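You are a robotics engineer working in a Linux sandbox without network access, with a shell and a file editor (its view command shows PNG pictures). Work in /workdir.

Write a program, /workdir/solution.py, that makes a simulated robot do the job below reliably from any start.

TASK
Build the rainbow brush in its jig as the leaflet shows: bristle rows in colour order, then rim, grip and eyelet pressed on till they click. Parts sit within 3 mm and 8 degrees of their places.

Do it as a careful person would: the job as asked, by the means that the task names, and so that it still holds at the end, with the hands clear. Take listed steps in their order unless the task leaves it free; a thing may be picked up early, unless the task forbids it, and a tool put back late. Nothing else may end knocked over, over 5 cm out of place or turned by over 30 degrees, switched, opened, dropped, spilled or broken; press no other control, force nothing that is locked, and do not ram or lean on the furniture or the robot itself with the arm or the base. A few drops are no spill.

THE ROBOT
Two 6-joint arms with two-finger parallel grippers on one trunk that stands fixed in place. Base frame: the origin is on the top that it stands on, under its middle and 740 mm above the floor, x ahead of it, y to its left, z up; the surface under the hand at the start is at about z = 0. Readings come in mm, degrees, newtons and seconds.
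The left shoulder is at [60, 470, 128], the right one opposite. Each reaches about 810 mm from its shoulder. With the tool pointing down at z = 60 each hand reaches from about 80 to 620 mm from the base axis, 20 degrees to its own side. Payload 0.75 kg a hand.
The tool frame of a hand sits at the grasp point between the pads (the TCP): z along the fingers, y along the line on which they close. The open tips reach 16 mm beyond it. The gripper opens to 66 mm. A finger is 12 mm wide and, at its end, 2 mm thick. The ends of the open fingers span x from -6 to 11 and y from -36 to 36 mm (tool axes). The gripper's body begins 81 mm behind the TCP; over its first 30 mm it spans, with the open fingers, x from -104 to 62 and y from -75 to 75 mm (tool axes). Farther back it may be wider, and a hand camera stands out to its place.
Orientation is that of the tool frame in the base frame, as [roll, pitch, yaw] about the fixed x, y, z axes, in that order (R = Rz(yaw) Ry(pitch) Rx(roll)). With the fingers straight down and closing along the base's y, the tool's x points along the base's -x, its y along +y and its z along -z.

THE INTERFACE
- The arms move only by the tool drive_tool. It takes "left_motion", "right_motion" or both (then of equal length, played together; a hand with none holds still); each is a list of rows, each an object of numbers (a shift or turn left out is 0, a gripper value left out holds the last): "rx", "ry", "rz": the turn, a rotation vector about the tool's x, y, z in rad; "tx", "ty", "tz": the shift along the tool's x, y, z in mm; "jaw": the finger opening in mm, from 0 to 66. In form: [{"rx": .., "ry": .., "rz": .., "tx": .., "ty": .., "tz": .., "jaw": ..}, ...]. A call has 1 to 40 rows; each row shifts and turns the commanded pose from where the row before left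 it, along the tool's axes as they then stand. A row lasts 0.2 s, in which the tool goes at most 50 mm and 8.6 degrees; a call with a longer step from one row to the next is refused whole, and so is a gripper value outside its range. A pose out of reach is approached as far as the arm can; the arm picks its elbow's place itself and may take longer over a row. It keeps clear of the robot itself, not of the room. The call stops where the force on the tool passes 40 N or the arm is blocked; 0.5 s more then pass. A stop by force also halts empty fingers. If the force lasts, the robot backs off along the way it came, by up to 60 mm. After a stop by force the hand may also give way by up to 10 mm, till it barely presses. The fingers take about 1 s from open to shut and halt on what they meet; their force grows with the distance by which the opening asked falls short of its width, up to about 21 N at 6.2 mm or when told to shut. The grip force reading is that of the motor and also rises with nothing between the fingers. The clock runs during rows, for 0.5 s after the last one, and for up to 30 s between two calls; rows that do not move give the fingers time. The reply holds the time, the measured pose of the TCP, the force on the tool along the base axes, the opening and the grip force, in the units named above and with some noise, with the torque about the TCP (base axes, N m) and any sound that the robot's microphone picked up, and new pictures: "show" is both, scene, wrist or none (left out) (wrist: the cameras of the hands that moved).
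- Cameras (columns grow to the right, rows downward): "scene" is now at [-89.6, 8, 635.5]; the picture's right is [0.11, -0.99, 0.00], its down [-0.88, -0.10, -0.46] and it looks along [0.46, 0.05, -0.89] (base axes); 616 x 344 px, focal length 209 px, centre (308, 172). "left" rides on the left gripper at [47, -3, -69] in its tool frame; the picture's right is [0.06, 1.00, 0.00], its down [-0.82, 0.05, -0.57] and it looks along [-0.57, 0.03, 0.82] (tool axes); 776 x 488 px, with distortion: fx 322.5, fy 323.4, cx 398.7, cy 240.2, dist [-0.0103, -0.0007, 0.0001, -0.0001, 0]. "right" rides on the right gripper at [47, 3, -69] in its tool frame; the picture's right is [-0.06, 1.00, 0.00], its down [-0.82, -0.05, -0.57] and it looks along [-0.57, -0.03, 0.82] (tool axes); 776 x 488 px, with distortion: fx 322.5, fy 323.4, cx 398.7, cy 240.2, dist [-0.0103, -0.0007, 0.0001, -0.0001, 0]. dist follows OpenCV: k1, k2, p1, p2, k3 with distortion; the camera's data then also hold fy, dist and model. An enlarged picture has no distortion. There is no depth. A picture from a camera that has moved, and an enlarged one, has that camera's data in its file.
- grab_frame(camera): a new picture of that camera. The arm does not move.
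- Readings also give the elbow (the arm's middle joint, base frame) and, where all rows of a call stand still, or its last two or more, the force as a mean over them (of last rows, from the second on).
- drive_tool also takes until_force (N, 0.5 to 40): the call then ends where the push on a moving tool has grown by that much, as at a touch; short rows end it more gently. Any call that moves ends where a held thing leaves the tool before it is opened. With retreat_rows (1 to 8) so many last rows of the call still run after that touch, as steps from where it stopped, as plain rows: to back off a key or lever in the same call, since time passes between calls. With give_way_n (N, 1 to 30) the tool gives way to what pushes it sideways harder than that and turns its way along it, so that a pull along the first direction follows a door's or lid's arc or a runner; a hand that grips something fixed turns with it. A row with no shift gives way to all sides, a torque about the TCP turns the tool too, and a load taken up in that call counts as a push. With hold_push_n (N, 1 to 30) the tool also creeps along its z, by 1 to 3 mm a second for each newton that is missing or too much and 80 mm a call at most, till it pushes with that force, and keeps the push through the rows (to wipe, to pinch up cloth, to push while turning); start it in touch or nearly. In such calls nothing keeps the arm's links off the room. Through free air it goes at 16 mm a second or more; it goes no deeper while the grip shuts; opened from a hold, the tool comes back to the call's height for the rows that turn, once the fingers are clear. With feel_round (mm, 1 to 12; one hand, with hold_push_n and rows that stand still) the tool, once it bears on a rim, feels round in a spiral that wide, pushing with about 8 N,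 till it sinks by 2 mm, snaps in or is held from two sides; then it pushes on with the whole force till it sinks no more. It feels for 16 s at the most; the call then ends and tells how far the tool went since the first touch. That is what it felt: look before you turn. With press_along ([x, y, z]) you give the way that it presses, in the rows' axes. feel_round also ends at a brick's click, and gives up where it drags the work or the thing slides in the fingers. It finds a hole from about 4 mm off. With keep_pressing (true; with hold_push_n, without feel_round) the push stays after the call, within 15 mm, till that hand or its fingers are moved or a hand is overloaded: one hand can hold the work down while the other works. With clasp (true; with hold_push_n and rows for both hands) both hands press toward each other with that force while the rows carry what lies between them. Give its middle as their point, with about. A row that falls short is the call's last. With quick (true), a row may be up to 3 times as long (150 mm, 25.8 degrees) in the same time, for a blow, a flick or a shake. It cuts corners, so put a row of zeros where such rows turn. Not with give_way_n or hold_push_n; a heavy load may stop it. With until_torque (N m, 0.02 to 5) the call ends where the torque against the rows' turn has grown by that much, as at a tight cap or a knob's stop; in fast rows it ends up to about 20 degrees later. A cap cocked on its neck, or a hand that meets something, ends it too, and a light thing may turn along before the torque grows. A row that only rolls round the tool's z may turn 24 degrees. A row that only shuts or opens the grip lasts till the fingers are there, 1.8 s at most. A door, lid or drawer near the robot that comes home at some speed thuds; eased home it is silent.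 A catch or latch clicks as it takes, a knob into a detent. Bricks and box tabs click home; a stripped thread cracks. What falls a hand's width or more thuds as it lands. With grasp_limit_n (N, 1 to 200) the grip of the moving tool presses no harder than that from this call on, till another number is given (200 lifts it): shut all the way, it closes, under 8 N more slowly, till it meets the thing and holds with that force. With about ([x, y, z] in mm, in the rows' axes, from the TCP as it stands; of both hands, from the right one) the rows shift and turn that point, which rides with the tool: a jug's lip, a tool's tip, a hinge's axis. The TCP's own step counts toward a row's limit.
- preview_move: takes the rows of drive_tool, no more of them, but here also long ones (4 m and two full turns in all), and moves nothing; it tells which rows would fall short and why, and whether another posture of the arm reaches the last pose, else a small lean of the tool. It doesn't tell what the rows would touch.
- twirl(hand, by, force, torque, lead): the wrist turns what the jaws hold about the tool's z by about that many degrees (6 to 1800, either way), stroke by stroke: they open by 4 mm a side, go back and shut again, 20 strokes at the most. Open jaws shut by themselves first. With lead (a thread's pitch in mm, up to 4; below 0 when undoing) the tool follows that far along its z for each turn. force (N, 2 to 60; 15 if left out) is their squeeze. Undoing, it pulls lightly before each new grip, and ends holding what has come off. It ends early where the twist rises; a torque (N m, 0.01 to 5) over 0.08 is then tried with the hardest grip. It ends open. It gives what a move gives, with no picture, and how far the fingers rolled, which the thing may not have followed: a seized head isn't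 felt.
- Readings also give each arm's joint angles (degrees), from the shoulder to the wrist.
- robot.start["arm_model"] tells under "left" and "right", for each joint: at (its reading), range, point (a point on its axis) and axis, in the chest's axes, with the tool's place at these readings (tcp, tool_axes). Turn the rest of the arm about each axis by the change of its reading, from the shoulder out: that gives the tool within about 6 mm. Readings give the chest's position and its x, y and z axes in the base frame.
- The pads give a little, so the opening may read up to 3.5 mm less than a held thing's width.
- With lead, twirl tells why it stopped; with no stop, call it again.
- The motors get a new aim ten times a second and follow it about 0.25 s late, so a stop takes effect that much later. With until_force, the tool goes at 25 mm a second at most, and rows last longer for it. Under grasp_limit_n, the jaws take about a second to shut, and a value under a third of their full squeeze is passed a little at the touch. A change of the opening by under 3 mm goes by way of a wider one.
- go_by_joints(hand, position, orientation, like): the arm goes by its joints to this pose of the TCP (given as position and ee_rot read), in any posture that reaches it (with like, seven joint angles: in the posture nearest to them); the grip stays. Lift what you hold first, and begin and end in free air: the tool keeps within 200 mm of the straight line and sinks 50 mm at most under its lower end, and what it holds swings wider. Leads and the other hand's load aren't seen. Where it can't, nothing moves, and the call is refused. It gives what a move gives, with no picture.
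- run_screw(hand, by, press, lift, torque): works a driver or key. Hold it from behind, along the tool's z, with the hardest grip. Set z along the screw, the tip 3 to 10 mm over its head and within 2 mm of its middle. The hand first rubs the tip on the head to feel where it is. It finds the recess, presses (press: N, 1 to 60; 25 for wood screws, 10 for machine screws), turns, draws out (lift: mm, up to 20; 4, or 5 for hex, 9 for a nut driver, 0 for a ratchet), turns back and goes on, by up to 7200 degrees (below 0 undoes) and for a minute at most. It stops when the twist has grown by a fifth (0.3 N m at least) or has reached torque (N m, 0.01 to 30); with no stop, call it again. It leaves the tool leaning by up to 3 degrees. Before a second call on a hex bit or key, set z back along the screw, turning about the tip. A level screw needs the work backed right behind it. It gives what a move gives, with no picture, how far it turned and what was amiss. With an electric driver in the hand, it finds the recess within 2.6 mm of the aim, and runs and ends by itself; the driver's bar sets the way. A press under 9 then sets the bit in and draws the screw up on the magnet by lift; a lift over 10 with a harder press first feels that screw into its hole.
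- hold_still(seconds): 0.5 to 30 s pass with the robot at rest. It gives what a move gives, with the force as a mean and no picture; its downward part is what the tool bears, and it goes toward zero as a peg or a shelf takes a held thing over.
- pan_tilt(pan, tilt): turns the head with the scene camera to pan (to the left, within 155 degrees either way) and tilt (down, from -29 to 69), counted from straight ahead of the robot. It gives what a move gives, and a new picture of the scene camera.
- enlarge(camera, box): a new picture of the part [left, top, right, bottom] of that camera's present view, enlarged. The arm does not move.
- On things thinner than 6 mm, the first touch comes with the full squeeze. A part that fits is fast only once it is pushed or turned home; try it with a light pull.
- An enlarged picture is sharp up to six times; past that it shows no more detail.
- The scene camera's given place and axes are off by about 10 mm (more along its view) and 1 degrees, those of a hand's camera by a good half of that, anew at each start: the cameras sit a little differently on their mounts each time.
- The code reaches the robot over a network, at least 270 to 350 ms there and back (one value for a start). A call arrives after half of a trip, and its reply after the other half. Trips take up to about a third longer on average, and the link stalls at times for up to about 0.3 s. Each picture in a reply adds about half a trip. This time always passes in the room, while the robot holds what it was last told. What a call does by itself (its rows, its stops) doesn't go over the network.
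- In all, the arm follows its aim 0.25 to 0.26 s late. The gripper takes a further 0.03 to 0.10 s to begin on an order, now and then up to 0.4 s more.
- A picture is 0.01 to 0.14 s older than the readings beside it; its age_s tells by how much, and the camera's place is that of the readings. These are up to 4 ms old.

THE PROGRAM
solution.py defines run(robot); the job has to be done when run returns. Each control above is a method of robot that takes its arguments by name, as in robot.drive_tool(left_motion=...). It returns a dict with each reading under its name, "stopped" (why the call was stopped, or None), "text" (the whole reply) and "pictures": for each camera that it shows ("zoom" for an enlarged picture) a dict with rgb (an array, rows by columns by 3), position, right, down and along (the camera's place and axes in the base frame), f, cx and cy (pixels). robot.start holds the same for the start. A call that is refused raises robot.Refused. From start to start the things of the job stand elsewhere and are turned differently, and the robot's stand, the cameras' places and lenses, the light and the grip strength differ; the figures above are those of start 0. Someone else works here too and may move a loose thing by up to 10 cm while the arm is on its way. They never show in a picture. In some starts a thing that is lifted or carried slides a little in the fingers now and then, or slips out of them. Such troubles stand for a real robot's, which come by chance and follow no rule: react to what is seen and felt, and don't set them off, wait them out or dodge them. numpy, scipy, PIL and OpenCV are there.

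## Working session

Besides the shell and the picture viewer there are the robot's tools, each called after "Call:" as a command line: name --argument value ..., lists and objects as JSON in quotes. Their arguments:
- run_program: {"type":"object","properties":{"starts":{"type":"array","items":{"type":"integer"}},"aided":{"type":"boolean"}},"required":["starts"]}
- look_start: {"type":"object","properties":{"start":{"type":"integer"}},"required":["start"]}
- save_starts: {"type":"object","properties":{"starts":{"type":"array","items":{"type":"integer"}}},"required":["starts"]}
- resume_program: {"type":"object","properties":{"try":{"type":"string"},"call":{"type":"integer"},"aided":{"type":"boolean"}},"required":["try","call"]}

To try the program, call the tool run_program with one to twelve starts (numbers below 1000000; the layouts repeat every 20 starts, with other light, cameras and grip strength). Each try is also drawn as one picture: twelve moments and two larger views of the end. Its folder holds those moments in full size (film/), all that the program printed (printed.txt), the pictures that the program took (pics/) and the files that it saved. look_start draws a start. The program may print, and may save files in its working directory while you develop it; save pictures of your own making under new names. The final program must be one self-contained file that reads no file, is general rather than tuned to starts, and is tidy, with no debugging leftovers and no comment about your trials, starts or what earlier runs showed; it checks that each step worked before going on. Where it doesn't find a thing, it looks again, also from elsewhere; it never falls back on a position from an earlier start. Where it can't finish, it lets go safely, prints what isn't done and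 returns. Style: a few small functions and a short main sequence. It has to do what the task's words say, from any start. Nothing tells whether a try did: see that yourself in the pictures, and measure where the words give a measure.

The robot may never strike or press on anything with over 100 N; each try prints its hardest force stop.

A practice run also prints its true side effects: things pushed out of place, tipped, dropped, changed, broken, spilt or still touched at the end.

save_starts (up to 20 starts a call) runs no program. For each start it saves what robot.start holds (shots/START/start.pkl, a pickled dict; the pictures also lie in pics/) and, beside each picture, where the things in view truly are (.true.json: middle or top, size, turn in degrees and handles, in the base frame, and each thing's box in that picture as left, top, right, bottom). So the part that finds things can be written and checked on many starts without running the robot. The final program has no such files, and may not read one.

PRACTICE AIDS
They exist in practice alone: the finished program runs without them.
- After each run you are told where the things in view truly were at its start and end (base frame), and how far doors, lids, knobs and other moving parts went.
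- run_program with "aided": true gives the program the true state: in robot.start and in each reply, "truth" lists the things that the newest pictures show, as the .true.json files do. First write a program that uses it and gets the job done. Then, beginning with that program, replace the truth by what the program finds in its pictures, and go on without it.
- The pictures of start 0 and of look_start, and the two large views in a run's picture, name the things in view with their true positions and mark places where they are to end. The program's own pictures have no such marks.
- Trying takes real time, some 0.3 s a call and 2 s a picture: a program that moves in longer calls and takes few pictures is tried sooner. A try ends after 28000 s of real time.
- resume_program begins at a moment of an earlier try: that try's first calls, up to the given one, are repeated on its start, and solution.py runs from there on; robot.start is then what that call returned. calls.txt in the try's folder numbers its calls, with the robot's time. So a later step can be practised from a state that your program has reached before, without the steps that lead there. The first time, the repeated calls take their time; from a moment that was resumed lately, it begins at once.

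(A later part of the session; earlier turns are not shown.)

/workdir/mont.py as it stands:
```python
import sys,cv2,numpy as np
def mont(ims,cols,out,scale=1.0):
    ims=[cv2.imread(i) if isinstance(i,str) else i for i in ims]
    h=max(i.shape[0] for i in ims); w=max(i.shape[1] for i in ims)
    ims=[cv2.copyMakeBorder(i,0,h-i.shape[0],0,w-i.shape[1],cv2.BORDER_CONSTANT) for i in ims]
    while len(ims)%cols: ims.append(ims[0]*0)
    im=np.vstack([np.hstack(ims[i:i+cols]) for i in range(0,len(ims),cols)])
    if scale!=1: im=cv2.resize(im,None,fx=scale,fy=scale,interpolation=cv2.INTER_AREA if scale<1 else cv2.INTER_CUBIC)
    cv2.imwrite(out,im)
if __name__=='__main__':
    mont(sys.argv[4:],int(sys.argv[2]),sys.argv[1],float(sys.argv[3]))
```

View /workdir/v/a.png

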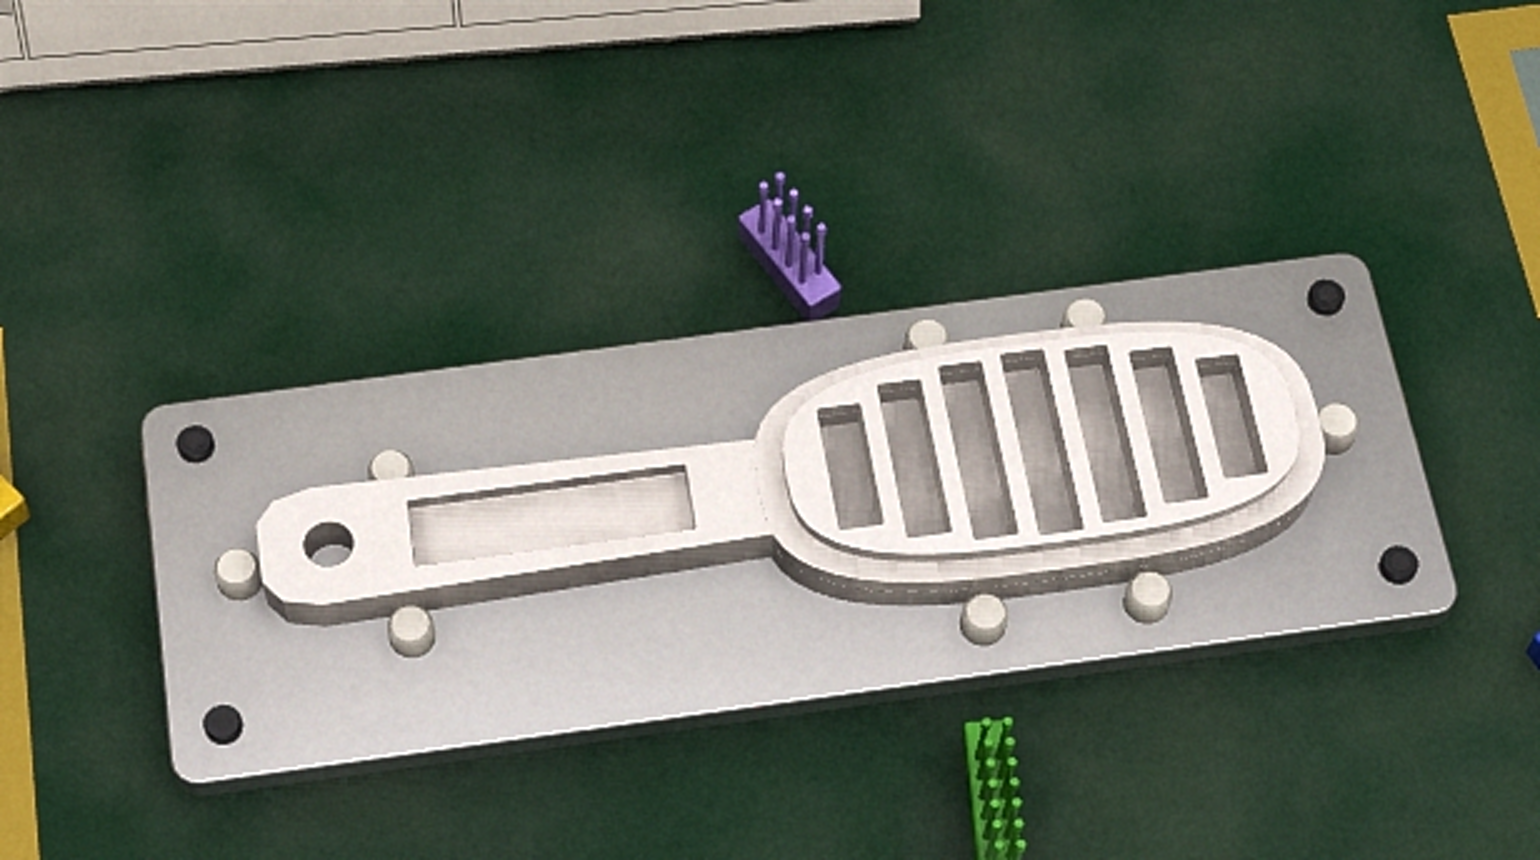

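View /workdir/runs/004_start12/film.png

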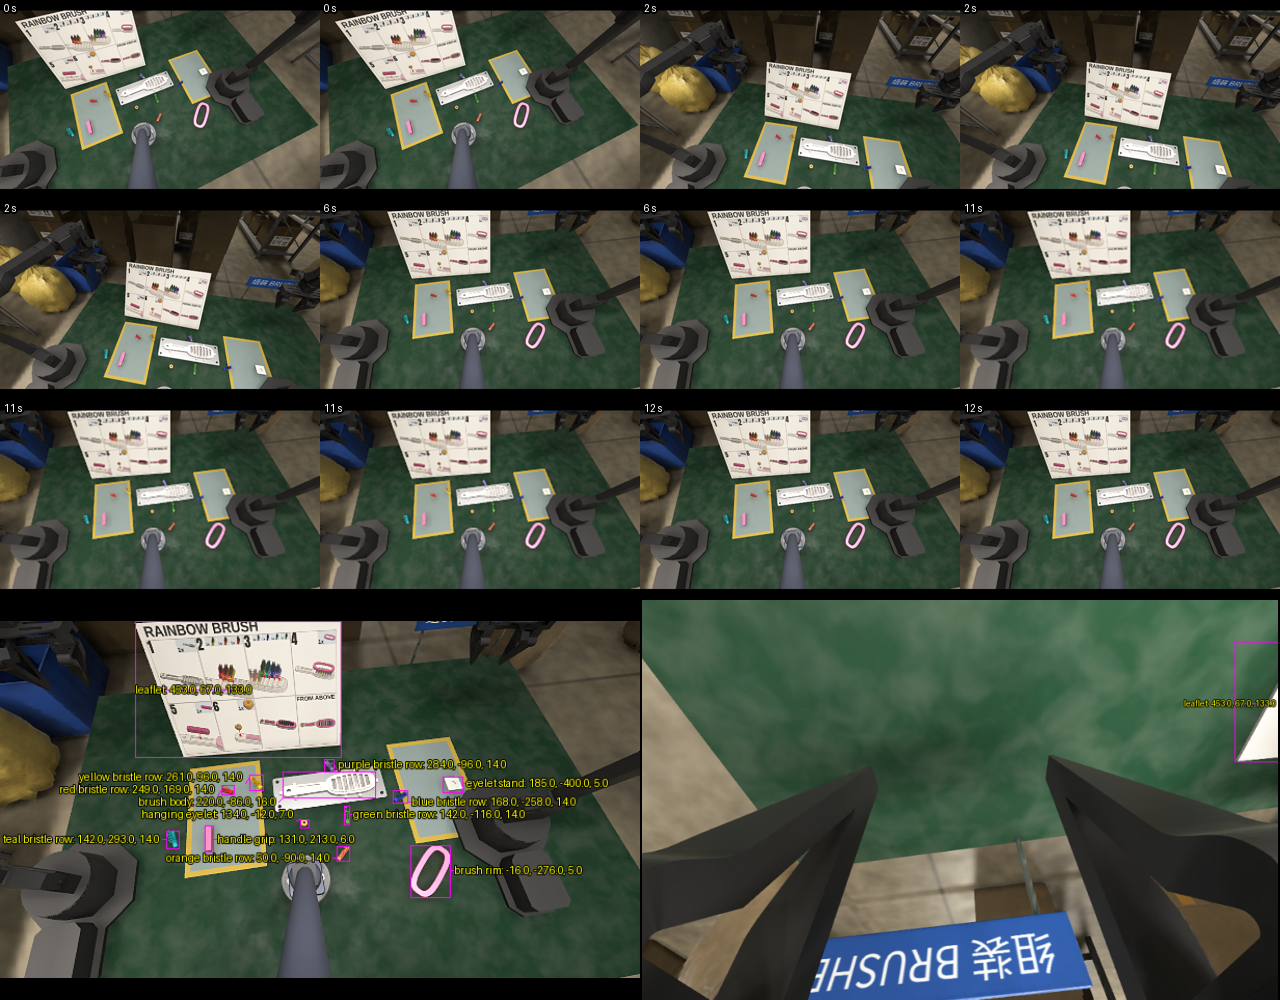

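```bash
cd /workdir; mkdir -p dev; cat > dev/base.py <<'EOF'
import numpy as np, pickle, time, cv2
from scipy.spatial.transform import Rotation as Rot
LOG=[]
class Rec:
    def __init__(s, robot): s.r=robot; s.start=robot.start; s.Refused=robot.Refused; LOG.append(('start',{},strip(robot.start)))
    def __getattr__(s,n):
        f=getattr(s.r,n)
        def g(**k):
            r=f(**k); LOG.append((n,k,strip(r))); return r
        return g
def strip(r):
    r=dict(r)
    if 'pictures' in r: r['pictures']={k:{a:b for a,b in v.items() if a!='rgb'} for k,v in r['pictures'].items()}
    return r
def dump():
    pickle.dump(LOG,open('log.pkl','wb'))
def pose(p,R):
    T=np.eye(4); T[:3,:3]=R; T[:3,3]=p; return T
def down(p,yaw,pitch=0,roll=0):
    return pose(p,Rot.from_euler('xyz',[180,0,yaw],degrees=True).as_matrix()@Rot.from_euler('xyz',[roll,pitch,0],degrees=True).as_matrix())
def rd(r,h): return pose(r[h+'_position'],Rot.from_euler('xyz',r[h+'_ee_rot'],degrees=True).as_matrix())
def rows(A,B,mm=25,deg=7,jaw=None):
    rv=Rot.from_matrix(A[:3,:3].T@B[:3,:3]).as_rotvec(); d=B[:3,3]-A[:3,3]
    n=int(max(1,np.ceil(np.linalg.norm(d)/mm),np.ceil(np.degrees(np.linalg.norm(rv))/deg)))
    out=[]
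    for i in range(n):
        R=A[:3,:3]@Rot.from_rotvec(rv*i/n).as_matrix()
        t=R.T@d/n
        row=dict(zip(('rx','ry','rz','tx','ty','tz'),map(float,[*(rv/n),*t])))
        if jaw is not None: row['jaw']=float(jaw)
        out.append(row)
    return out
class Arm:
    def __init__(s,robot,h): s.robot=robot; s.h=h; s.r=robot.start; s.cmd=None
    def joints(s,T):
        s.r=s.robot.go_by_joints(hand=s.h,position=[float(v) for v in T[:3,3]],orientation=[float(v) for v in Rot.from_matrix(T[:3,:3]).as_euler('xyz',degrees=True)])
        s.cmd=T.copy(); return s.r
    def drive(s,rw,**k):
        s.r=s.robot.drive_tool(**{s.h+'_motion':rw},**k); return s.r
    def move(s,T,mm=25,deg=7,jaw=None,still=0,**k):
        s.drive(rows(s.cmd,T,mm,deg,jaw)+[{'tx':0.}]*still,**k); s.cmd=T.copy(); return s.r
    def err(s):
        M=rd(s.r,s.h)
        return np.r_[M[:3,3]-s.cmd[:3,3], Rot.from_matrix(M[:3,:3]@s.cmd[:3,:3].T).as_rotvec(degrees=True)].round(2)
    def show(s,tag=''):
        r=s.r;h=s.h
        print(tag,'t',r['time_s'],'cmd',s.cmd[:3,3].round(1),'pos',r[h+'_position'],'err',s.err(),'F',r[h+'_force'],'q',r[h+'_joint angles'],'o',r[h+'_opening'],r[h+'_gripper_force'],r['stopped'] or '')
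def run(robot):
    np.set_printoptions(suppress=True,linewidth=200)
    try: main(Rec(robot))
    finally: dump()
EOF
cat > dev/e1.py <<'EOF'
def main(robot):
    a=Arm(robot,'right')
    r=robot.preview_move(right_motion=[{'tz':10.}]); print(r)
    r=robot.preview_move(right_motion=[{'tx':-600.}]); print(r['text'])
    r=a.joints(down([370,-130,120],-90)); print(r['text']); a.show('joints')
    a.move(down([370,-130,80],-90)); a.show('down')
    r=robot.hold_still(seconds=2); a.r=r; a.show('still')
    for ax in range(3):
        for sg in (1,-1):
            for i in range(8):
                T=a.cmd.copy(); T[ax,3]+=sg*1.0; a.move(T); a.show(f'ax{ax} {sg}')
    views=[([370,-140,60],-90,0,0),([370,-140,110],-90,0,0),([370,-140,70],-90,30,0),([370,-40,70],-90,30,0),([370,-20,60],-90,0,0),([370,-86,150],-90,30,0),([370,-86,150],-180,30,0),([370,-140,70],-180,30,0),([370,-140,70],-180,0,0),([370,-20,70],-180,0,0),([370,-20,70],-180,30,0),([370,-140,70],90,0,0),([370,-40,70],90,0,0)]
    for p,y,pt,ro in views:
        a.move(down(p,y,pt,ro),still=2,show='wrist'); a.show('view')
        robot.enlarge(camera='right',box=[194,60,582,304])
EOF
cat dev/base.py dev/e1.py > solution.py
```

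```text
(no output)
```

Call:
run_program --starts '[0]' --aided true

```text
start 0: the program ran to its end; ended at 93 s after 79 calls; force stops 0; side effects: none; picture: runs/005_start0/film.png
truly, at the start (base frame, mm): red bristle row middle [241.0, 36.0, 14.0], turned 180.0 degrees; orange bristle row middle [238.0, -242.0, 14.0], turned 178.0 degrees; yellow bristle row middle [276.0, 296.0, 14.0], turned 49.0 degrees; green bristle row middle [453.0, -212.0, 14.0], turned -57.0 degrees; teal bristle row middle [271.0, -27.0, 14.0], turned 146.0 degrees; blue bristle row middle [484.0, -405.0, 14.0], turned 165.0 degrees; purple bristle row middle [336.0, 206.0, 14.0], turned -51.0 degrees; brush rim middle [134.0, -335.0, 5.0], turned 134.0 degrees; handle grip middle [493.0, 150.0, 6.0], turned -155.0 degrees; hanging eyelet middle [341.0, -295.0, 7.0], turned 63.0 degrees; brush body middle [370.0, -86.0, 16.0], turned -90.0 degrees; leaflet middle [616.0, -133.0, 133.0], turned -96.0 degrees; eyelet stand middle [335.0, -400.0, 5.0], turned -90.0 degrees
truly, at the end (base frame, mm): red bristle row middle [241.0, 36.0, 14.0], turned 180.0 degrees; orange bristle row middle [238.0, -242.0, 14.0], turned 178.0 degrees; yellow bristle row middle [276.0, 296.0, 14.0], turned 49.0 degrees; green bristle row middle [453.0, -212.0, 14.0], turned -57.0 degrees; teal bristle row middle [271.0, -27.0, 14.0], turned 146.0 degrees; blue bristle row middle [484.0, -405.0, 14.0], turned 165.0 degrees; purple bristle row middle [336.0, 206.0, 14.0], turned -51.0 degrees; brush rim middle [134.0, -335.0, 5.0], turned 134.0 degrees; handle grip middle [493.0, 150.0, 6.0], turned -155.0 degrees; hanging eyelet middle [341.0, -295.0, 7.0], turned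 63.0 degrees; brush body middle [370.0, -86.0, 16.0], turned -90.0 degrees; leaflet middle [616.0, -133.0, 133.0], turned -96.0 degrees; eyelet stand middle [335.0, -400.0, 5.0], turned -90.0 degrees
.9  -10.2   -1.1    1.1   -0.01] F [2.0, 3.8, 0.4] q [47.8, 25.2, 0.0, 85.2, 0.1, 71.1, -42.3] o 66.0 0.0 
view t 57.8 cmd [ 370. -140.   60.] pos [367.2, -140.8, 50.4] err [-2.8  -0.8  -9.6  -0.9   1.   -0.11] F [2.4, 4.1, -0.1] q [46.9, 25.2, 0.0, 89.2, 0.1, 66.9, -43.1] o 66.0 0.1 
view t 60.1 cmd [ 370. -140.  110.] pos [365.1, -143.7, 90.7] err [ -4.9   -3.7  -19.3   -1.9    1.9   -0.03] F [-1.2, 0.4, -3.7] q [46.9, 22.6, 0.0, 85.2, 0.1, 74.9, -43.1] o 66.0 0.1 
view t 63.0 cmd [ 370. -140.   70.] pos [367.4, -143.4, 62.6] err [-2.6  -3.4  -7.4  -0.8   1.03 -0.11] F [-3.4, -7.1, -0.1] q [54.1, 40.8, 0.0, 65.1, -16.9, 100.0, -35.2] o 66.0 0.0 
view t 65.3 cmd [370. -40.  70.] pos [369.4, -64.1, 60.5] err [ -0.6  -24.1   -9.5   -0.9    0.69  -0.41] F [-2.0, -2.8, 0.3] q [58.4, 67.4, 0.0, 14.4, -18.1, 124.4, -38.2] o 66.0 0.1 
view t 68.2 cmd [370. -20.  60.] pos [366.3, -44.2, 39.5] err [ -3.7  -24.2  -20.5   -1.9    1.3   -0.12] F [5.7, 8.6, 0.0] q [54.3, 41.2, 0.0, 63.5, -0.1, 77.8, -35.6] o 66.0 0.1 
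view t 71.2 cmd [370. -86. 150.] pos [369.9, -109.8, 141.6] err [ -0.1  -23.8   -8.4   -0.9    0.86  -0.71] F [-6.6, -9.3, -2.0] q [55.9, 47.0, 0.0, 38.4, -18.4, 120.2, -39.4] o 66.0 0.2 
view t 73.3 cmd [370. -86. 150.] pos [367.0, -109.6, 139.5] err [ -3.   -23.6  -10.5    0.03   0.57  75.6 ] F [0.0, 0.0, 0.5] q [53.9, 50.3, 0.0, 32.5, -12.8, 125.3, -26.6] o 66.0 0.0 
view t 76.0 cmd [ 370. -140.   70.] pos [416.8, -125.2, 59.5] err [ 46.8   14.8  -10.5   -0.1    0.74  75.  ] F [-3.6, -4.8, 0.6] q [49.1, 58.2, 0.0, 32.6, -14.1, 116.7, -29.4] o 66.0 0.1 
view t 78.9 cmd [ 370. -140.   70.] pos [416.9, -125.2, 49.9] err [ 46.9   14.8  -20.1   -0.14   1.78  74.68] F [5.6, 6.2, -1.9] q [44.0, 34.1, 0.0, 74.1, 0.0, 73.5, -30.7] o 66.0 0.1 
view t 81.8 cmd [370. -20.  70.] pos [303.9, -95.7, 53.2] err [-66.1  -75.7  -16.8   -0.64   1.54  74.89] F [4.0, 5.1, -1.7] q [56.9, 24.5, 0.0, 89.7, -0.1, 67.3, -18.0] o 66.0 0.1 
view t 84.9 cmd [370. -20.  70.] pos [304.2, -97.3, 60.8] err [-65.8  -77.3   -9.2   -0.09   0.88  74.65] F [-3.6, -5.9, 0.0] q [60.0, 44.3, 0.0, 58.9, -7.4, 106.6, -15.1] o 66.0 0.0 
view t 89.6 cmd [ 370. -140.   70.] pos [416.6, -124.6, 49.7] err [ 46.6   15.4  -20.3   -0.07   1.85  75.71] F [5.4, 5.8, -0.4] q [44.0, 34.2, 0.0, 74.1, 0.2, 73.6, 58.2] o 66.0 0.1 
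view t 92.3 cmd [370. -40.  70.] pos [324.1, -100.5, 53.1] err [-45.9  -60.5  -16.9   -0.43   1.44  75.1 ] F [4.7, 6.3, -0.9] q [54.4, 25.8, 0.0, 87.7, 0.1, 68.0, 69.2] o 66.0 0.0
```

```bash
cd /workdir; ls runs/005_start0; head -85 runs/005_start0/printed.txt | cut -c1-400 | grep -v -E "^(left_|chest|head)"; python3 -c "
import pickle
L=pickle.load(open('runs/005_start0/log.pkl','rb'))
for n,k,r in L[53:]:
    if n=='drive_tool': print([l for l in r['text'].split('\n') if not l.startswith(('left','right','chest','head','time'))], [k for k in r if not k.startswith(('left','right','chest','head','time'))])
"
```

```text
calls.txt
film
film.png
log.pkl
pics
printed.txt
solution.py
{'stopped': None, 'text': 'every row is in reach', 'every row is in reach': '', 'truth': [{'name': 'red bristle row', 'centre': [241.0, 36.0, 14.0], 'size': [9.0, 29.0, 28.0], 'yaw': 180.0, 'tilt': 0, 'foot_top_z': [0.0, 28.0]}, {'name': 'orange bristle row', 'centre': [238.0, -242.0, 14.0], 'size': [9.0, 37.0, 28.0], 'yaw': 178.0, 'tilt': 0, 'foot_top_z': [0.0, 28.0]}, {'name': 'yellow bristle ro
right hand would fall short: row 1 (row 1: the arm is stretched; short by 567.0 mm and 0.0 degrees; no clear posture reaches the last pose from here)
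time_s: 2.9
right_position: [367.9, -129.3, 105.5]
right_ee_rot: [178.8, -1.3, -90.1]
right_force: [4.3, 5.5, -0.2]
right_wrist_torque: [-0.07, 0.03, -0.05]
right_opening: 66.0
right_gripper_force: 0.1
right_joint angles: [47.9, 23.6, 0.0, 80.6, 0.0, 77.6, -42.1]
right_elbow: [177.1, -340.0, 379.1]
joints t 2.9 cmd [ 370. -130.  120.] pos [367.9, -129.3, 105.5] err [ -2.1    0.7  -14.5   -1.3    1.2   -0.11] F [4.3, 5.5, -0.2] q [47.9, 23.6, 0.0, 80.6, 0.0, 77.6, -42.1] o 66.0 0.1 
down t 4.1 cmd [ 370. -130.   80.] pos [367.8, -129.3, 77.1] err [-2.2  0.7 -2.9 -0.4  0.4 -0. ] F [0.3, 0.8, 1.9] q [47.9, 24.4, 0.0, 85.1, 0.0, 71.1, -42.2] o 66.0 0.0 
still t 7.0 cmd [ 370. -130.   80.] pos [367.6, -129.7, 75.9] err [-2.4  0.3 -4.1 -0.4  0.5 -0. ] F [0.7, 0.8, 1.5] q [47.9, 24.5, 0.0, 85.1, 0.0, 71.1, -42.2] o 66.0 0.0 
ax0 1 t 8.0 cmd [ 371. -130.   80.] pos [367.4, -129.9, 75.1] err [-3.6  0.1 -4.9 -0.5  0.5 -0. ] F [-0.7, -0.1, 1.7] q [47.9, 24.6, 0.0, 85.2, 0.0, 71.1, -42.2] o 66.0 0.1 
ax0 1 t 9.0 cmd [ 372. -130.   80.] pos [367.7, -130.3, 74.4] err [-4.3 -0.3 -5.6 -0.6  0.6  0.1] F [-1.3, -1.5, 0.4] q [47.8, 24.7, 0.0, 85.2, 0.0, 71.1, -42.3] o 66.0 0.1 
ax0 1 t 10.0 cmd [ 373. -130.   80.] pos [368.2, -130.8, 73.4] err [-4.8 -0.8 -6.6 -0.7  0.7  0.1] F [-2.5, -2.1, 0.9] q [47.7, 24.8, 0.0, 85.2, 0.0, 71.1, -42.4] o 66.0 0.0 
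ax0 1 t 11.1 cmd [ 374. -130.   80.] pos [369.0, -131.6, 71.5] err [-5.   -1.6  -8.5  -0.9   0.9   0.09] F [-4.6, -4.2, 0.0] q [47.6, 25.0, 0.0, 85.1, 0.0, 71.1, -42.5] o 66.0 0.1 
ax0 1 t 12.1 cmd [ 375. -130.   80.] pos [370.1, -132.4, 71.4] err [-4.9  -2.4  -8.6  -0.9   0.9   0.09] F [-4.1, -4.9, -0.5] q [47.4, 25.1, 0.0, 85.0, 0.0, 71.2, -42.7] o 66.0 0.0 
ax0 1 t 13.1 cmd [ 376. -130.   80.] pos [370.3, -132.5, 71.7] err [-5.7  -2.5  -8.3  -1.    1.   -0.01] F [-4.9, -4.2, -0.3] q [47.4, 25.1, 0.0, 85.0, 0.0, 71.3, -42.7] o 66.0 0.0 
ax0 1 t 14.1 cmd [ 377. -130.   80.] pos [371.3, -132.5, 71.1] err [-5.7  -2.5  -8.9  -0.9   0.9  -0.01] F [-5.0, -4.3, -0.1] q [47.3, 25.3, 0.0, 84.8, 0.0, 71.3, -42.8] o 66.0 0.0 
ax0 1 t 15.2 cmd [ 378. -130.   80.] pos [372.4, -132.6, 71.9] err [-5.6  -2.6  -8.1  -0.9   0.9  -0.01] F [-4.1, -4.7, -0.8] q [47.2, 25.4, 0.0, 84.5, 0.0, 71.5, -42.9] o 66.0 0.1 
ax0 -1 t 16.2 cmd [ 377. -130.   80.] pos [372.5, -132.5, 71.9] err [-4.5  -2.5  -8.1  -0.9   0.9  -0.01] F [-2.4, -1.8, -0.1] q [47.2, 25.4, 0.0, 84.5, 0.0, 71.5, -42.9] o 66.0 0.0 
ax0 -1 t 17.2 cmd [ 376. -130.   80.] pos [372.6, -132.5, 71.9] err [-3.4  -2.5  -8.1  -0.9   0.9  -0.01] F [-1.7, -1.1, 0.7] q [47.2, 25.4, 0.0, 84.5, 0.0, 71.5, -42.9] o 66.0 0.0 
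ax0 -1 t 18.3 cmd [ 375. -130.   80.] pos [372.8, -132.3, 71.8] err [-2.2  -2.3  -8.2  -0.8   0.9  -0.01] F [0.8, 0.1, 0.3] q [47.2, 25.4, 0.0, 84.5, 0.0, 71.4, -42.9] o 66.0 0.0 
ax0 -1 t 19.3 cmd [ 374. -130.   80.] pos [372.9, -132.2, 71.7] err [-1.1  -2.2  -8.3  -0.8   0.8  -0.01] F [1.1, 1.2, 0.7] q [47.2, 25.4, 0.0, 84.5, 0.0, 71.3, -42.9] o 66.0 0.1 
ax0 -1 t 20.3 cmd [ 373. -130.   80.] pos [373.0, -132.0, 71.5] err [ 0.   -2.   -8.5  -0.8   0.8  -0.01] F [2.3, 2.5, 0.3] q [47.2, 25.4, 0.0, 84.5, 0.0, 71.2, -42.9] o 66.0 0.0 
ax0 -1 t 21.3 cmd [ 372. -130.   80.] pos [372.3, -132.6, 70.8] err [ 0.3  -2.6  -9.2  -0.9   0.9  -0.01] F [3.6, 3.3, 0.9] q [47.2, 25.4, 0.0, 84.6, 0.0, 71.2, -42.9] o 66.0 0.0 
ax0 -1 t 22.4 cmd [ 371. -130.   80.] pos [372.1, -132.7, 70.5] err [ 1.1  -2.7  -9.5  -0.9   0.9  -0.01] F [3.8, 1.8, 0.3] q [47.2, 25.4, 0.0, 84.7, 0.0, 71.2, -42.9] o 66.0 0.0 
ax0 -1 t 23.4 cmd [ 370. -130.   80.] pos [370.8, -132.7, 69.7] err [  0.8   -2.7  -10.3   -1.     1.    -0.01] F [3.5, 2.3, 0.0] q [47.3, 25.4, 0.0, 84.9, 0.0, 71.2, -42.7] o 66.0 0.0 
ax1 1 t 24.4 cmd [ 370. -129.   80.] pos [370.4, -132.5, 69.7] err [  0.4   -3.5  -10.3   -1.     1.    -0.01] F [2.6, 3.6, 0.6] q [47.4, 25.4, 0.0, 84.9, 0.0, 71.2, -42.7] o 66.0 0.2 
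ax1 1 t 25.4 cmd [ 370. -128.   80.] pos [369.8, -132.0, 69.8] err [ -0.2   -4.   -10.2   -1.     1.    -0.01] F [0.3, -0.6, -1.0] q [47.5, 25.4, 0.0, 85.0, 0.0, 71.2, -42.6] o 66.0 0.2 
ax1 1 t 26.5 cmd [ 370. -127.   80.] pos [369.3, -131.5, 69.8] err [ -0.7   -4.5  -10.2   -1.     1.    -0.01] F [-0.5, -1.6, -0.4] q [47.6, 25.4, 0.0, 84.9, 0.0, 71.2, -42.5] o 66.0 0.1 
ax1 1 t 27.5 cmd [ 370. -126.   80.] pos [368.7, -130.9, 69.8] err [ -1.3   -4.9  -10.2   -1.     1.    -0.01] F [-2.0, -3.7, -1.0] q [47.7, 25.4, 0.0, 84.9, 0.0, 71.2, -42.4] o 66.0 0.0 
ax1 1 t 28.6 cmd [ 370. -125.   80.] pos [368.0, -130.4, 69.8] err [ -2.    -5.4  -10.2   -1.     1.    -0.01] F [-3.2, -2.9, 0.5] q [47.8, 25.4, 0.0, 84.9, 0.0, 71.2, -42.3] o 66.0 0.0 
ax1 1 t 29.6 cmd [ 370. -124.   80.] pos [368.1, -130.1, 70.3] err [-1.9  -6.1  -9.7  -1.    1.   -0.01] F [-3.6, -4.5, 0.0] q [47.8, 25.4, 0.0, 84.8, 0.0, 71.3, -42.3] o 66.0 0.0 
ax1 1 t 30.6 cmd [ 370. -123.   80.] pos [368.2, -128.5, 71.8] err [-1.8  -5.5  -8.2  -0.9   0.9  -0.01] F [-3.4, -5.5, -1.7] q [47.9, 25.4, 0.0, 84.5, 0.0, 71.5, -42.2] o 66.0 0.0 
ax1 1 t 31.6 cmd [ 370. -122.   80.] pos [368.1, -128.0, 71.4] err [-1.9  -6.   -8.6  -1.    0.9  -0.11] F [-3.8, -5.1, -0.1] q [47.9, 25.5, 0.0, 84.4, 0.0, 71.5, -42.0] o 66.0 0.1 
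ax1 -1 t 32.7 cmd [ 370. -123.   80.] pos [367.5, -127.3, 71.0] err [-2.5  -4.3  -9.   -1.    1.   -0.01] F [-1.2, -1.6, -0.8] q [48.1, 25.6, 0.0, 84.3, 0.0, 71.5, -42.0] o 66.0 0.1 
ax1 -1 t 33.7 cmd [ 370. -124.   80.] pos [367.5, -127.2, 71.1] err [-2.5  -3.2  -8.9  -1.    1.   -0.01] F [-0.7, -1.0, 0.5] q [48.1, 25.6, 0.0, 84.3, 0.0, 71.5, -42.0] o 66.0 0.2 
ax1 -1 t 34.7 cmd [ 370. -125.   80.] pos [367.6, -127.1, 71.0] err [-2.4  -2.1  -9.   -0.9   0.9  -0.01] F [0.3, 0.9, 0.2] q [48.1, 25.6, 0.0, 84.3, 0.0, 71.5, -42.0] o 66.0 0.1 
ax1 -1 t 35.8 cmd [ 370. -126.   80.] pos [367.7, -127.0, 71.0] err [-2.3  -1.   -9.   -0.9   0.9  -0.01] F [0.8, 2.3, 0.7] q [48.1, 25.6, 0.0, 84.3, 0.0, 71.4, -42.0] o 66.0 0.1 
ax1 -1 t 36.8 cmd [ 370. -127.   80.] pos [367.9, -126.9, 70.9] err [-2.1   0.1  -9.1  -0.9   0.9  -0.01] F [2.7, 2.7, 0.3] q [48.1, 25.6, 0.0, 84.3, 0.0, 71.3, -42.0] o 66.0 0.1 
ax1 -1 t 37.8 cmd [ 370. -128.   80.] pos [366.9, -127.9, 69.0] err [ -3.1    0.1  -11.    -1.     1.    -0.01] F [3.1, 3.8, 0.4] q [48.1, 25.6, 0.0, 84.7, 0.0, 71.2, -42.0] o 66.0 0.1 
ax1 -1 t 38.8 cmd [ 370. -129.   80.] pos [366.5, -128.9, 68.3] err [ -3.5    0.1  -11.7   -1.1    1.1   -0.01] F [3.9, 3.9, 0.5] q [48.0, 25.6, 0.0, 84.9, 0.0, 71.1, -42.1] o 66.0 0.1 
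ax1 -1 t 39.9 cmd [ 370. -130.   80.] pos [367.3, -129.9, 68.2] err [ -2.7    0.1  -11.8   -1.1    1.1   -0.01] F [4.2, 4.1, 0.2] q [47.9, 25.6, 0.0, 85.0, 0.0, 71.1, -42.2] o 66.0 0.0 
ax2 1 t 40.9 cmd [ 370. -130.   81.] pos [367.3, -130.0, 68.2] err [ -2.7    0.   -12.8   -1.2    1.1   -0.01] F [3.6, 4.2, -0.2] q [47.9, 25.5, 0.0, 85.0, 0.0, 71.1, -42.2] o 66.0 0.1 
ax2 1 t 41.9 cmd [ 370. -130.   82.] pos [367.1, -130.3, 68.2] err [ -2.9   -0.3  -13.8   -1.2    1.2   -0.01] F [3.3, 4.3, -0.6] q [47.9, 25.5, 0.0, 85.0, 0.0, 71.1, -42.2] o 66.0 0.0 
ax2 1 t 43.0 cmd [ 370. -130.   83.] pos [366.7, -130.5, 68.1] err [ -3.3   -0.5  -14.9   -1.3    1.3   -0.01] F [4.3, 3.9, -0.8] q [47.9, 25.5, 0.0, 85.1, 0.0, 71.3, -42.2] o 66.0 0.0 
ax2 1 t 44.0 cmd [ 370. -130.   84.] pos [366.1, -131.4, 68.2] err [ -3.9   -1.4  -15.8   -1.5    1.4   -0.02] F [1.3, 1.9, -1.2] q [47.9, 25.5, 0.0, 85.1, 0.0, 71.5, -42.2] o 66.0 0.0 
ax2 1 t 45.0 cmd [ 370. -130.   85.] pos [366.0, -131.7, 68.4] err [ -4.    -1.7  -16.6   -1.5    1.5   -0.02] F [2.2, 4.5, -2.2] q [47.9, 25.5, 0.0, 85.1, 0.0, 71.6, -42.2] o 66.0 0.1 
ax2 1 t 46.0 cmd [ 370. -130.   86.] pos [365.7, -132.1, 69.0] err [ -4.3   -2.1  -17.    -1.6    1.6   -0.02] F [0.2, 1.2, -2.1] q [47.8, 25.4, 0.0, 85.1, 0.0, 71.8, -42.2] o 66.0 0.0 
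ax2 1 t 47.1 cmd [ 370. -130.   87.] pos [365.5, -132.4, 69.3] err [ -4.5   -2.4  -17.7   -1.7    1.6   -0.02] F [1.6, 1.6, -2.4] q [47.8, 25.4, 0.0, 85.1, 0.0, 71.9, -42.2] o 66.0 0.0 
ax2 1 t 48.1 cmd [ 370. -130.   88.] pos [365.0, -133.1, 69.2] err [ -5.    -3.1  -18.8   -1.8    1.8    0.07] F [-0.1, 0.3, -2.0] q [47.8, 25.4, 0.0, 85.0, 0.0, 72.2, -42.3] o 66.0 0.2 
ax2 -1 t 49.1 cmd [ 370. -130.   87.] pos [365.1, -133.1, 69.6] err [ -4.9   -3.1  -17.4   -1.8    1.8    0.07] F [-0.2, 1.7, -1.8] q [47.8, 25.4, 0.0, 85.0, 0.0, 72.2, -42.3] o 66.0 0.0 
ax2 -1 t 50.2 cmd [ 370. -130.   86.] pos [365.7, -132.4, 69.8] err [ -4.3   -2.4  -16.2   -1.7    1.6    0.08] F [0.9, 1.1, -1.6] q [47.8, 25.3, 0.0, 85.0, 0.1, 72.0, -42.3] o 66.0 0.0 
ax2 -1 t 51.2 cmd [ 370. -130.   85.] pos [366.5, -131.8, 70.2] err [ -3.5   -1.8  -14.8   -1.5    1.5   -0.02] F [3.4, 3.0, -0.8] q [47.8, 25.3, 0.0, 85.0, 0.1, 71.8, -42.3] o 66.0 0.1 
ax2 -1 t 52.2 cmd [ 370. -130.   84.] pos [366.7, -131.7, 70.3] err [ -3.3   -1.7  -13.7   -1.4    1.4   -0.02] F [0.9, 2.0, -1.0] q [47.8, 25.3, 0.0, 85.0, 0.1, 71.8, -42.3] o 66.0 0.1 
ax2 -1 t 53.3 cmd [ 370. -130.   83.] pos [367.0, -131.2, 70.5] err [ -3.    -1.2  -12.5   -1.2    1.2   -0.01] F [3.8, 3.9, -1.0] q [47.8, 25.3, 0.0, 85.0, 0.1, 71.5, -42.3] o 66.0 0.0 
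ax2 -1 t 54.3 cmd [ 370. -130.   82.] pos [367.3, -131.0, 70.5] err [ -2.7   -1.   -11.5   -1.1    1.1   -0.01] F [3.0, 3.3, 0.2] q [47.8, 25.3, 0.0, 85.0, 0.1, 71.4, -42.3] o 66.0 0.1 
ax2 -1 t 55.3 cmd [ 370. -130.   81.] pos [367.4, -130.8, 69.9] err [ -2.6   -0.8  -11.1   -1.1    1.1   -0.01] F [3.1, 4.5, -0.4] q [47.8, 25.3, 0.0, 85.1, 0.1, 71.2, -42.3] o 66.0 0.1 
ax2 -1 t 56.4 cmd [ 370. -130.   80.] pos [367.4, -130.9, 69.8] err [ -2.6   -0.9  -10.2   -1.1    1.1   -0.01] F [2.0, 3.8, 0.4] q [47.8, 25.2, 0.0, 85.2, 0.1, 71.1, -42.3] o 66.0 0.0 
view t 57.8 cmd [ 370. -140.   60.] pos [367.2, -140.8, 50.4] err [-2.8  -0.8  -9.6  -0.9   1.   -0.11] F [2.4, 4.1, -0.1] q [46.9, 25.2, 0.0, 89.2, 0.1, 66.9, -43.1] o 66.0 0.1 
view t 60.1 cmd [ 370. -140.  110.] pos [365.1, -143.7, 90.7] err [ -4.9   -3.7  -19.3   -1.9    1.9   -0.03] F [-1.2, 0.4, -3.7] q [46.9, 22.6, 0.0, 85.2, 0.1, 74.9, -43.1] o 66.0 0.1 
view t 63.0 cmd [ 370. -140.   70.] pos [367.4, -143.4, 62.6] err [-2.6  -3.4  -7.4  -0.8   1.03 -0.11] F [-3.4, -7.1, -0.1] q [54.1, 40.8, 0.0, 65.1, -16.9, 100.0, -35.2] o 66.0 0.0 
view t 65.3 cmd [370. -40.  70.] pos [369.4, -64.1, 60.5] err [ -0.6  -24.1   -9.5   -0.9    0.69  -0.41] F [-2.0, -2.8, 0.3] q [58.4, 67.4, 0.0, 14.4, -18.1, 124.4, -38.2] o 66.0 0.1 
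view t 68.2 cmd [370. -20.  60.] pos [366.3, -44.2, 39.5] err [ -3.7  -24.2  -20.5   -1.9    1.3   -0.12] F [5.7, 8.6, 0.0] q [54.3, 41.2, 0.0, 63.5, -0.1, 77.8, -35.6] o 66.0 0.1 
view t 71.2 cmd [370. -86. 150.] pos [369.9, -109.8, 141.6] err [ -0.1  -23.8   -8.4   -0.9    0.86  -0.71] F [-6.6, -9.3, -2.0] q [55.9, 47.0, 0.0, 38.4, -18.4, 120.2, -39.4] o 66.0 0.2 
view t 73.3 cmd [370. -86. 150.] pos [367.0, -109.6, 139.5] err [ -3.   -23.6  -10.5    0.03   0.57  75.6 ] F [0.0, 0.0, 0.5] q [53.9, 50.3, 0.0, 32.5, -12.8, 125.3, -26.6] o 66.0 0.0 
view t 76.0 cmd [ 370. -140.   70.] pos [416.8, -125.2, 59.5] err [ 46.8   14.8  -10.5   -0.1    0.74  75.  ] F [-3.6, -4.8, 0.6] q [49.1, 58.2, 0.0, 32.6, -14.1, 116.7, -29.4] o 66.0 0.1 
view t 78.9 cmd [ 370. -140.   70.] pos [416.9, -125.2, 49.9] err [ 46.9   14.8  -20.1   -0.14   1.78  74.68] F [5.6, 6.2, -1.9] q [44.0, 34.1, 0.0, 74.1, 0.0, 73.5, -30.7] o 66.0 0.1 
view t 81.8 cmd [370. -20.  70.] pos [303.9, -95.7, 53.2] err [-66.1  -75.7  -16.8   -0.64   1.54  74.89] F [4.0, 5.1, -1.7] q [56.9, 24.5, 0.0, 89.7, -0.1, 67.3, -18.0] o 66.0 0.1 
view t 84.9 cmd [370. -20.  70.] pos [304.2, -97.3, 60.8] err [-65.8  -77.3   -9.2   -0.09   0.88  74.65] F [-3.6, -5.9, 0.0] q [60.0, 44.3, 0.0, 58.9, -7.4, 106.6, -15.1] o 66.0 0.0 
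view t 89.6 cmd [ 370. -140.   70.] pos [416.6, -124.6, 49.7] err [ 46.6   15.4  -20.3   -0.07   1.85  75.71] F [5.4, 5.8, -0.4] q [44.0, 34.2, 0.0, 74.1, 0.2, 73.6, 58.2] o 66.0 0.1 
[] ['stopped', 'text', 'truth', 'pictures']
[] ['stopped', 'text', 'truth', 'pictures']
[] ['stopped', 'text', 'truth', 'pictures']
[] ['stopped', 'text', 'truth', 'pictures']
[] ['stopped', 'text', 'truth', 'pictures']
[] ['stopped', 'text', 'truth', 'pictures']
[] ['stopped', 'text', 'truth', 'pictures']
[] ['stopped', 'text', 'truth', 'pictures']
[] ['stopped', 'text', 'truth', 'pictures']
[] ['stopped', 'text', 'truth', 'pictures']
[] ['stopped', 'text', 'truth', 'pictures']
[] ['stopped', 'text', 'truth', 'pictures']
[] ['stopped', 'text', 'truth', 'pictures']
[] ['stopped', 'text', 'truth', 'pictures']
```

```bash
cd /workdir; ls runs/005_start0/pics | grep png | tr '\n' ' '; P=runs/005_start0/pics; python3 mont.py v/a.png 2 1 $(ls $P/*_right.png | sed -n '2p;4p;7p') $(ls $P/*_zoom.png | sed -n '1p;3p;4p')
```

```text
000_left.png 000_right.png 000_scene.png 064_right.png 065_zoom.png 067_right.png 068_zoom.png 069_right.png 070_zoom.png 072_right.png 073_zoom.png 074_right.png 075_zoom.png 077_right.png 078_zoom.png 079_right.png 080_zoom.png 082_right.png 083_zoom.png 084_right.png 086_zoom.png 087_right.png 088_zoom.png 089_right.png 091_zoom.png 092_right.png 093_zoom.png 095_right.png 096_zoom.png 
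```

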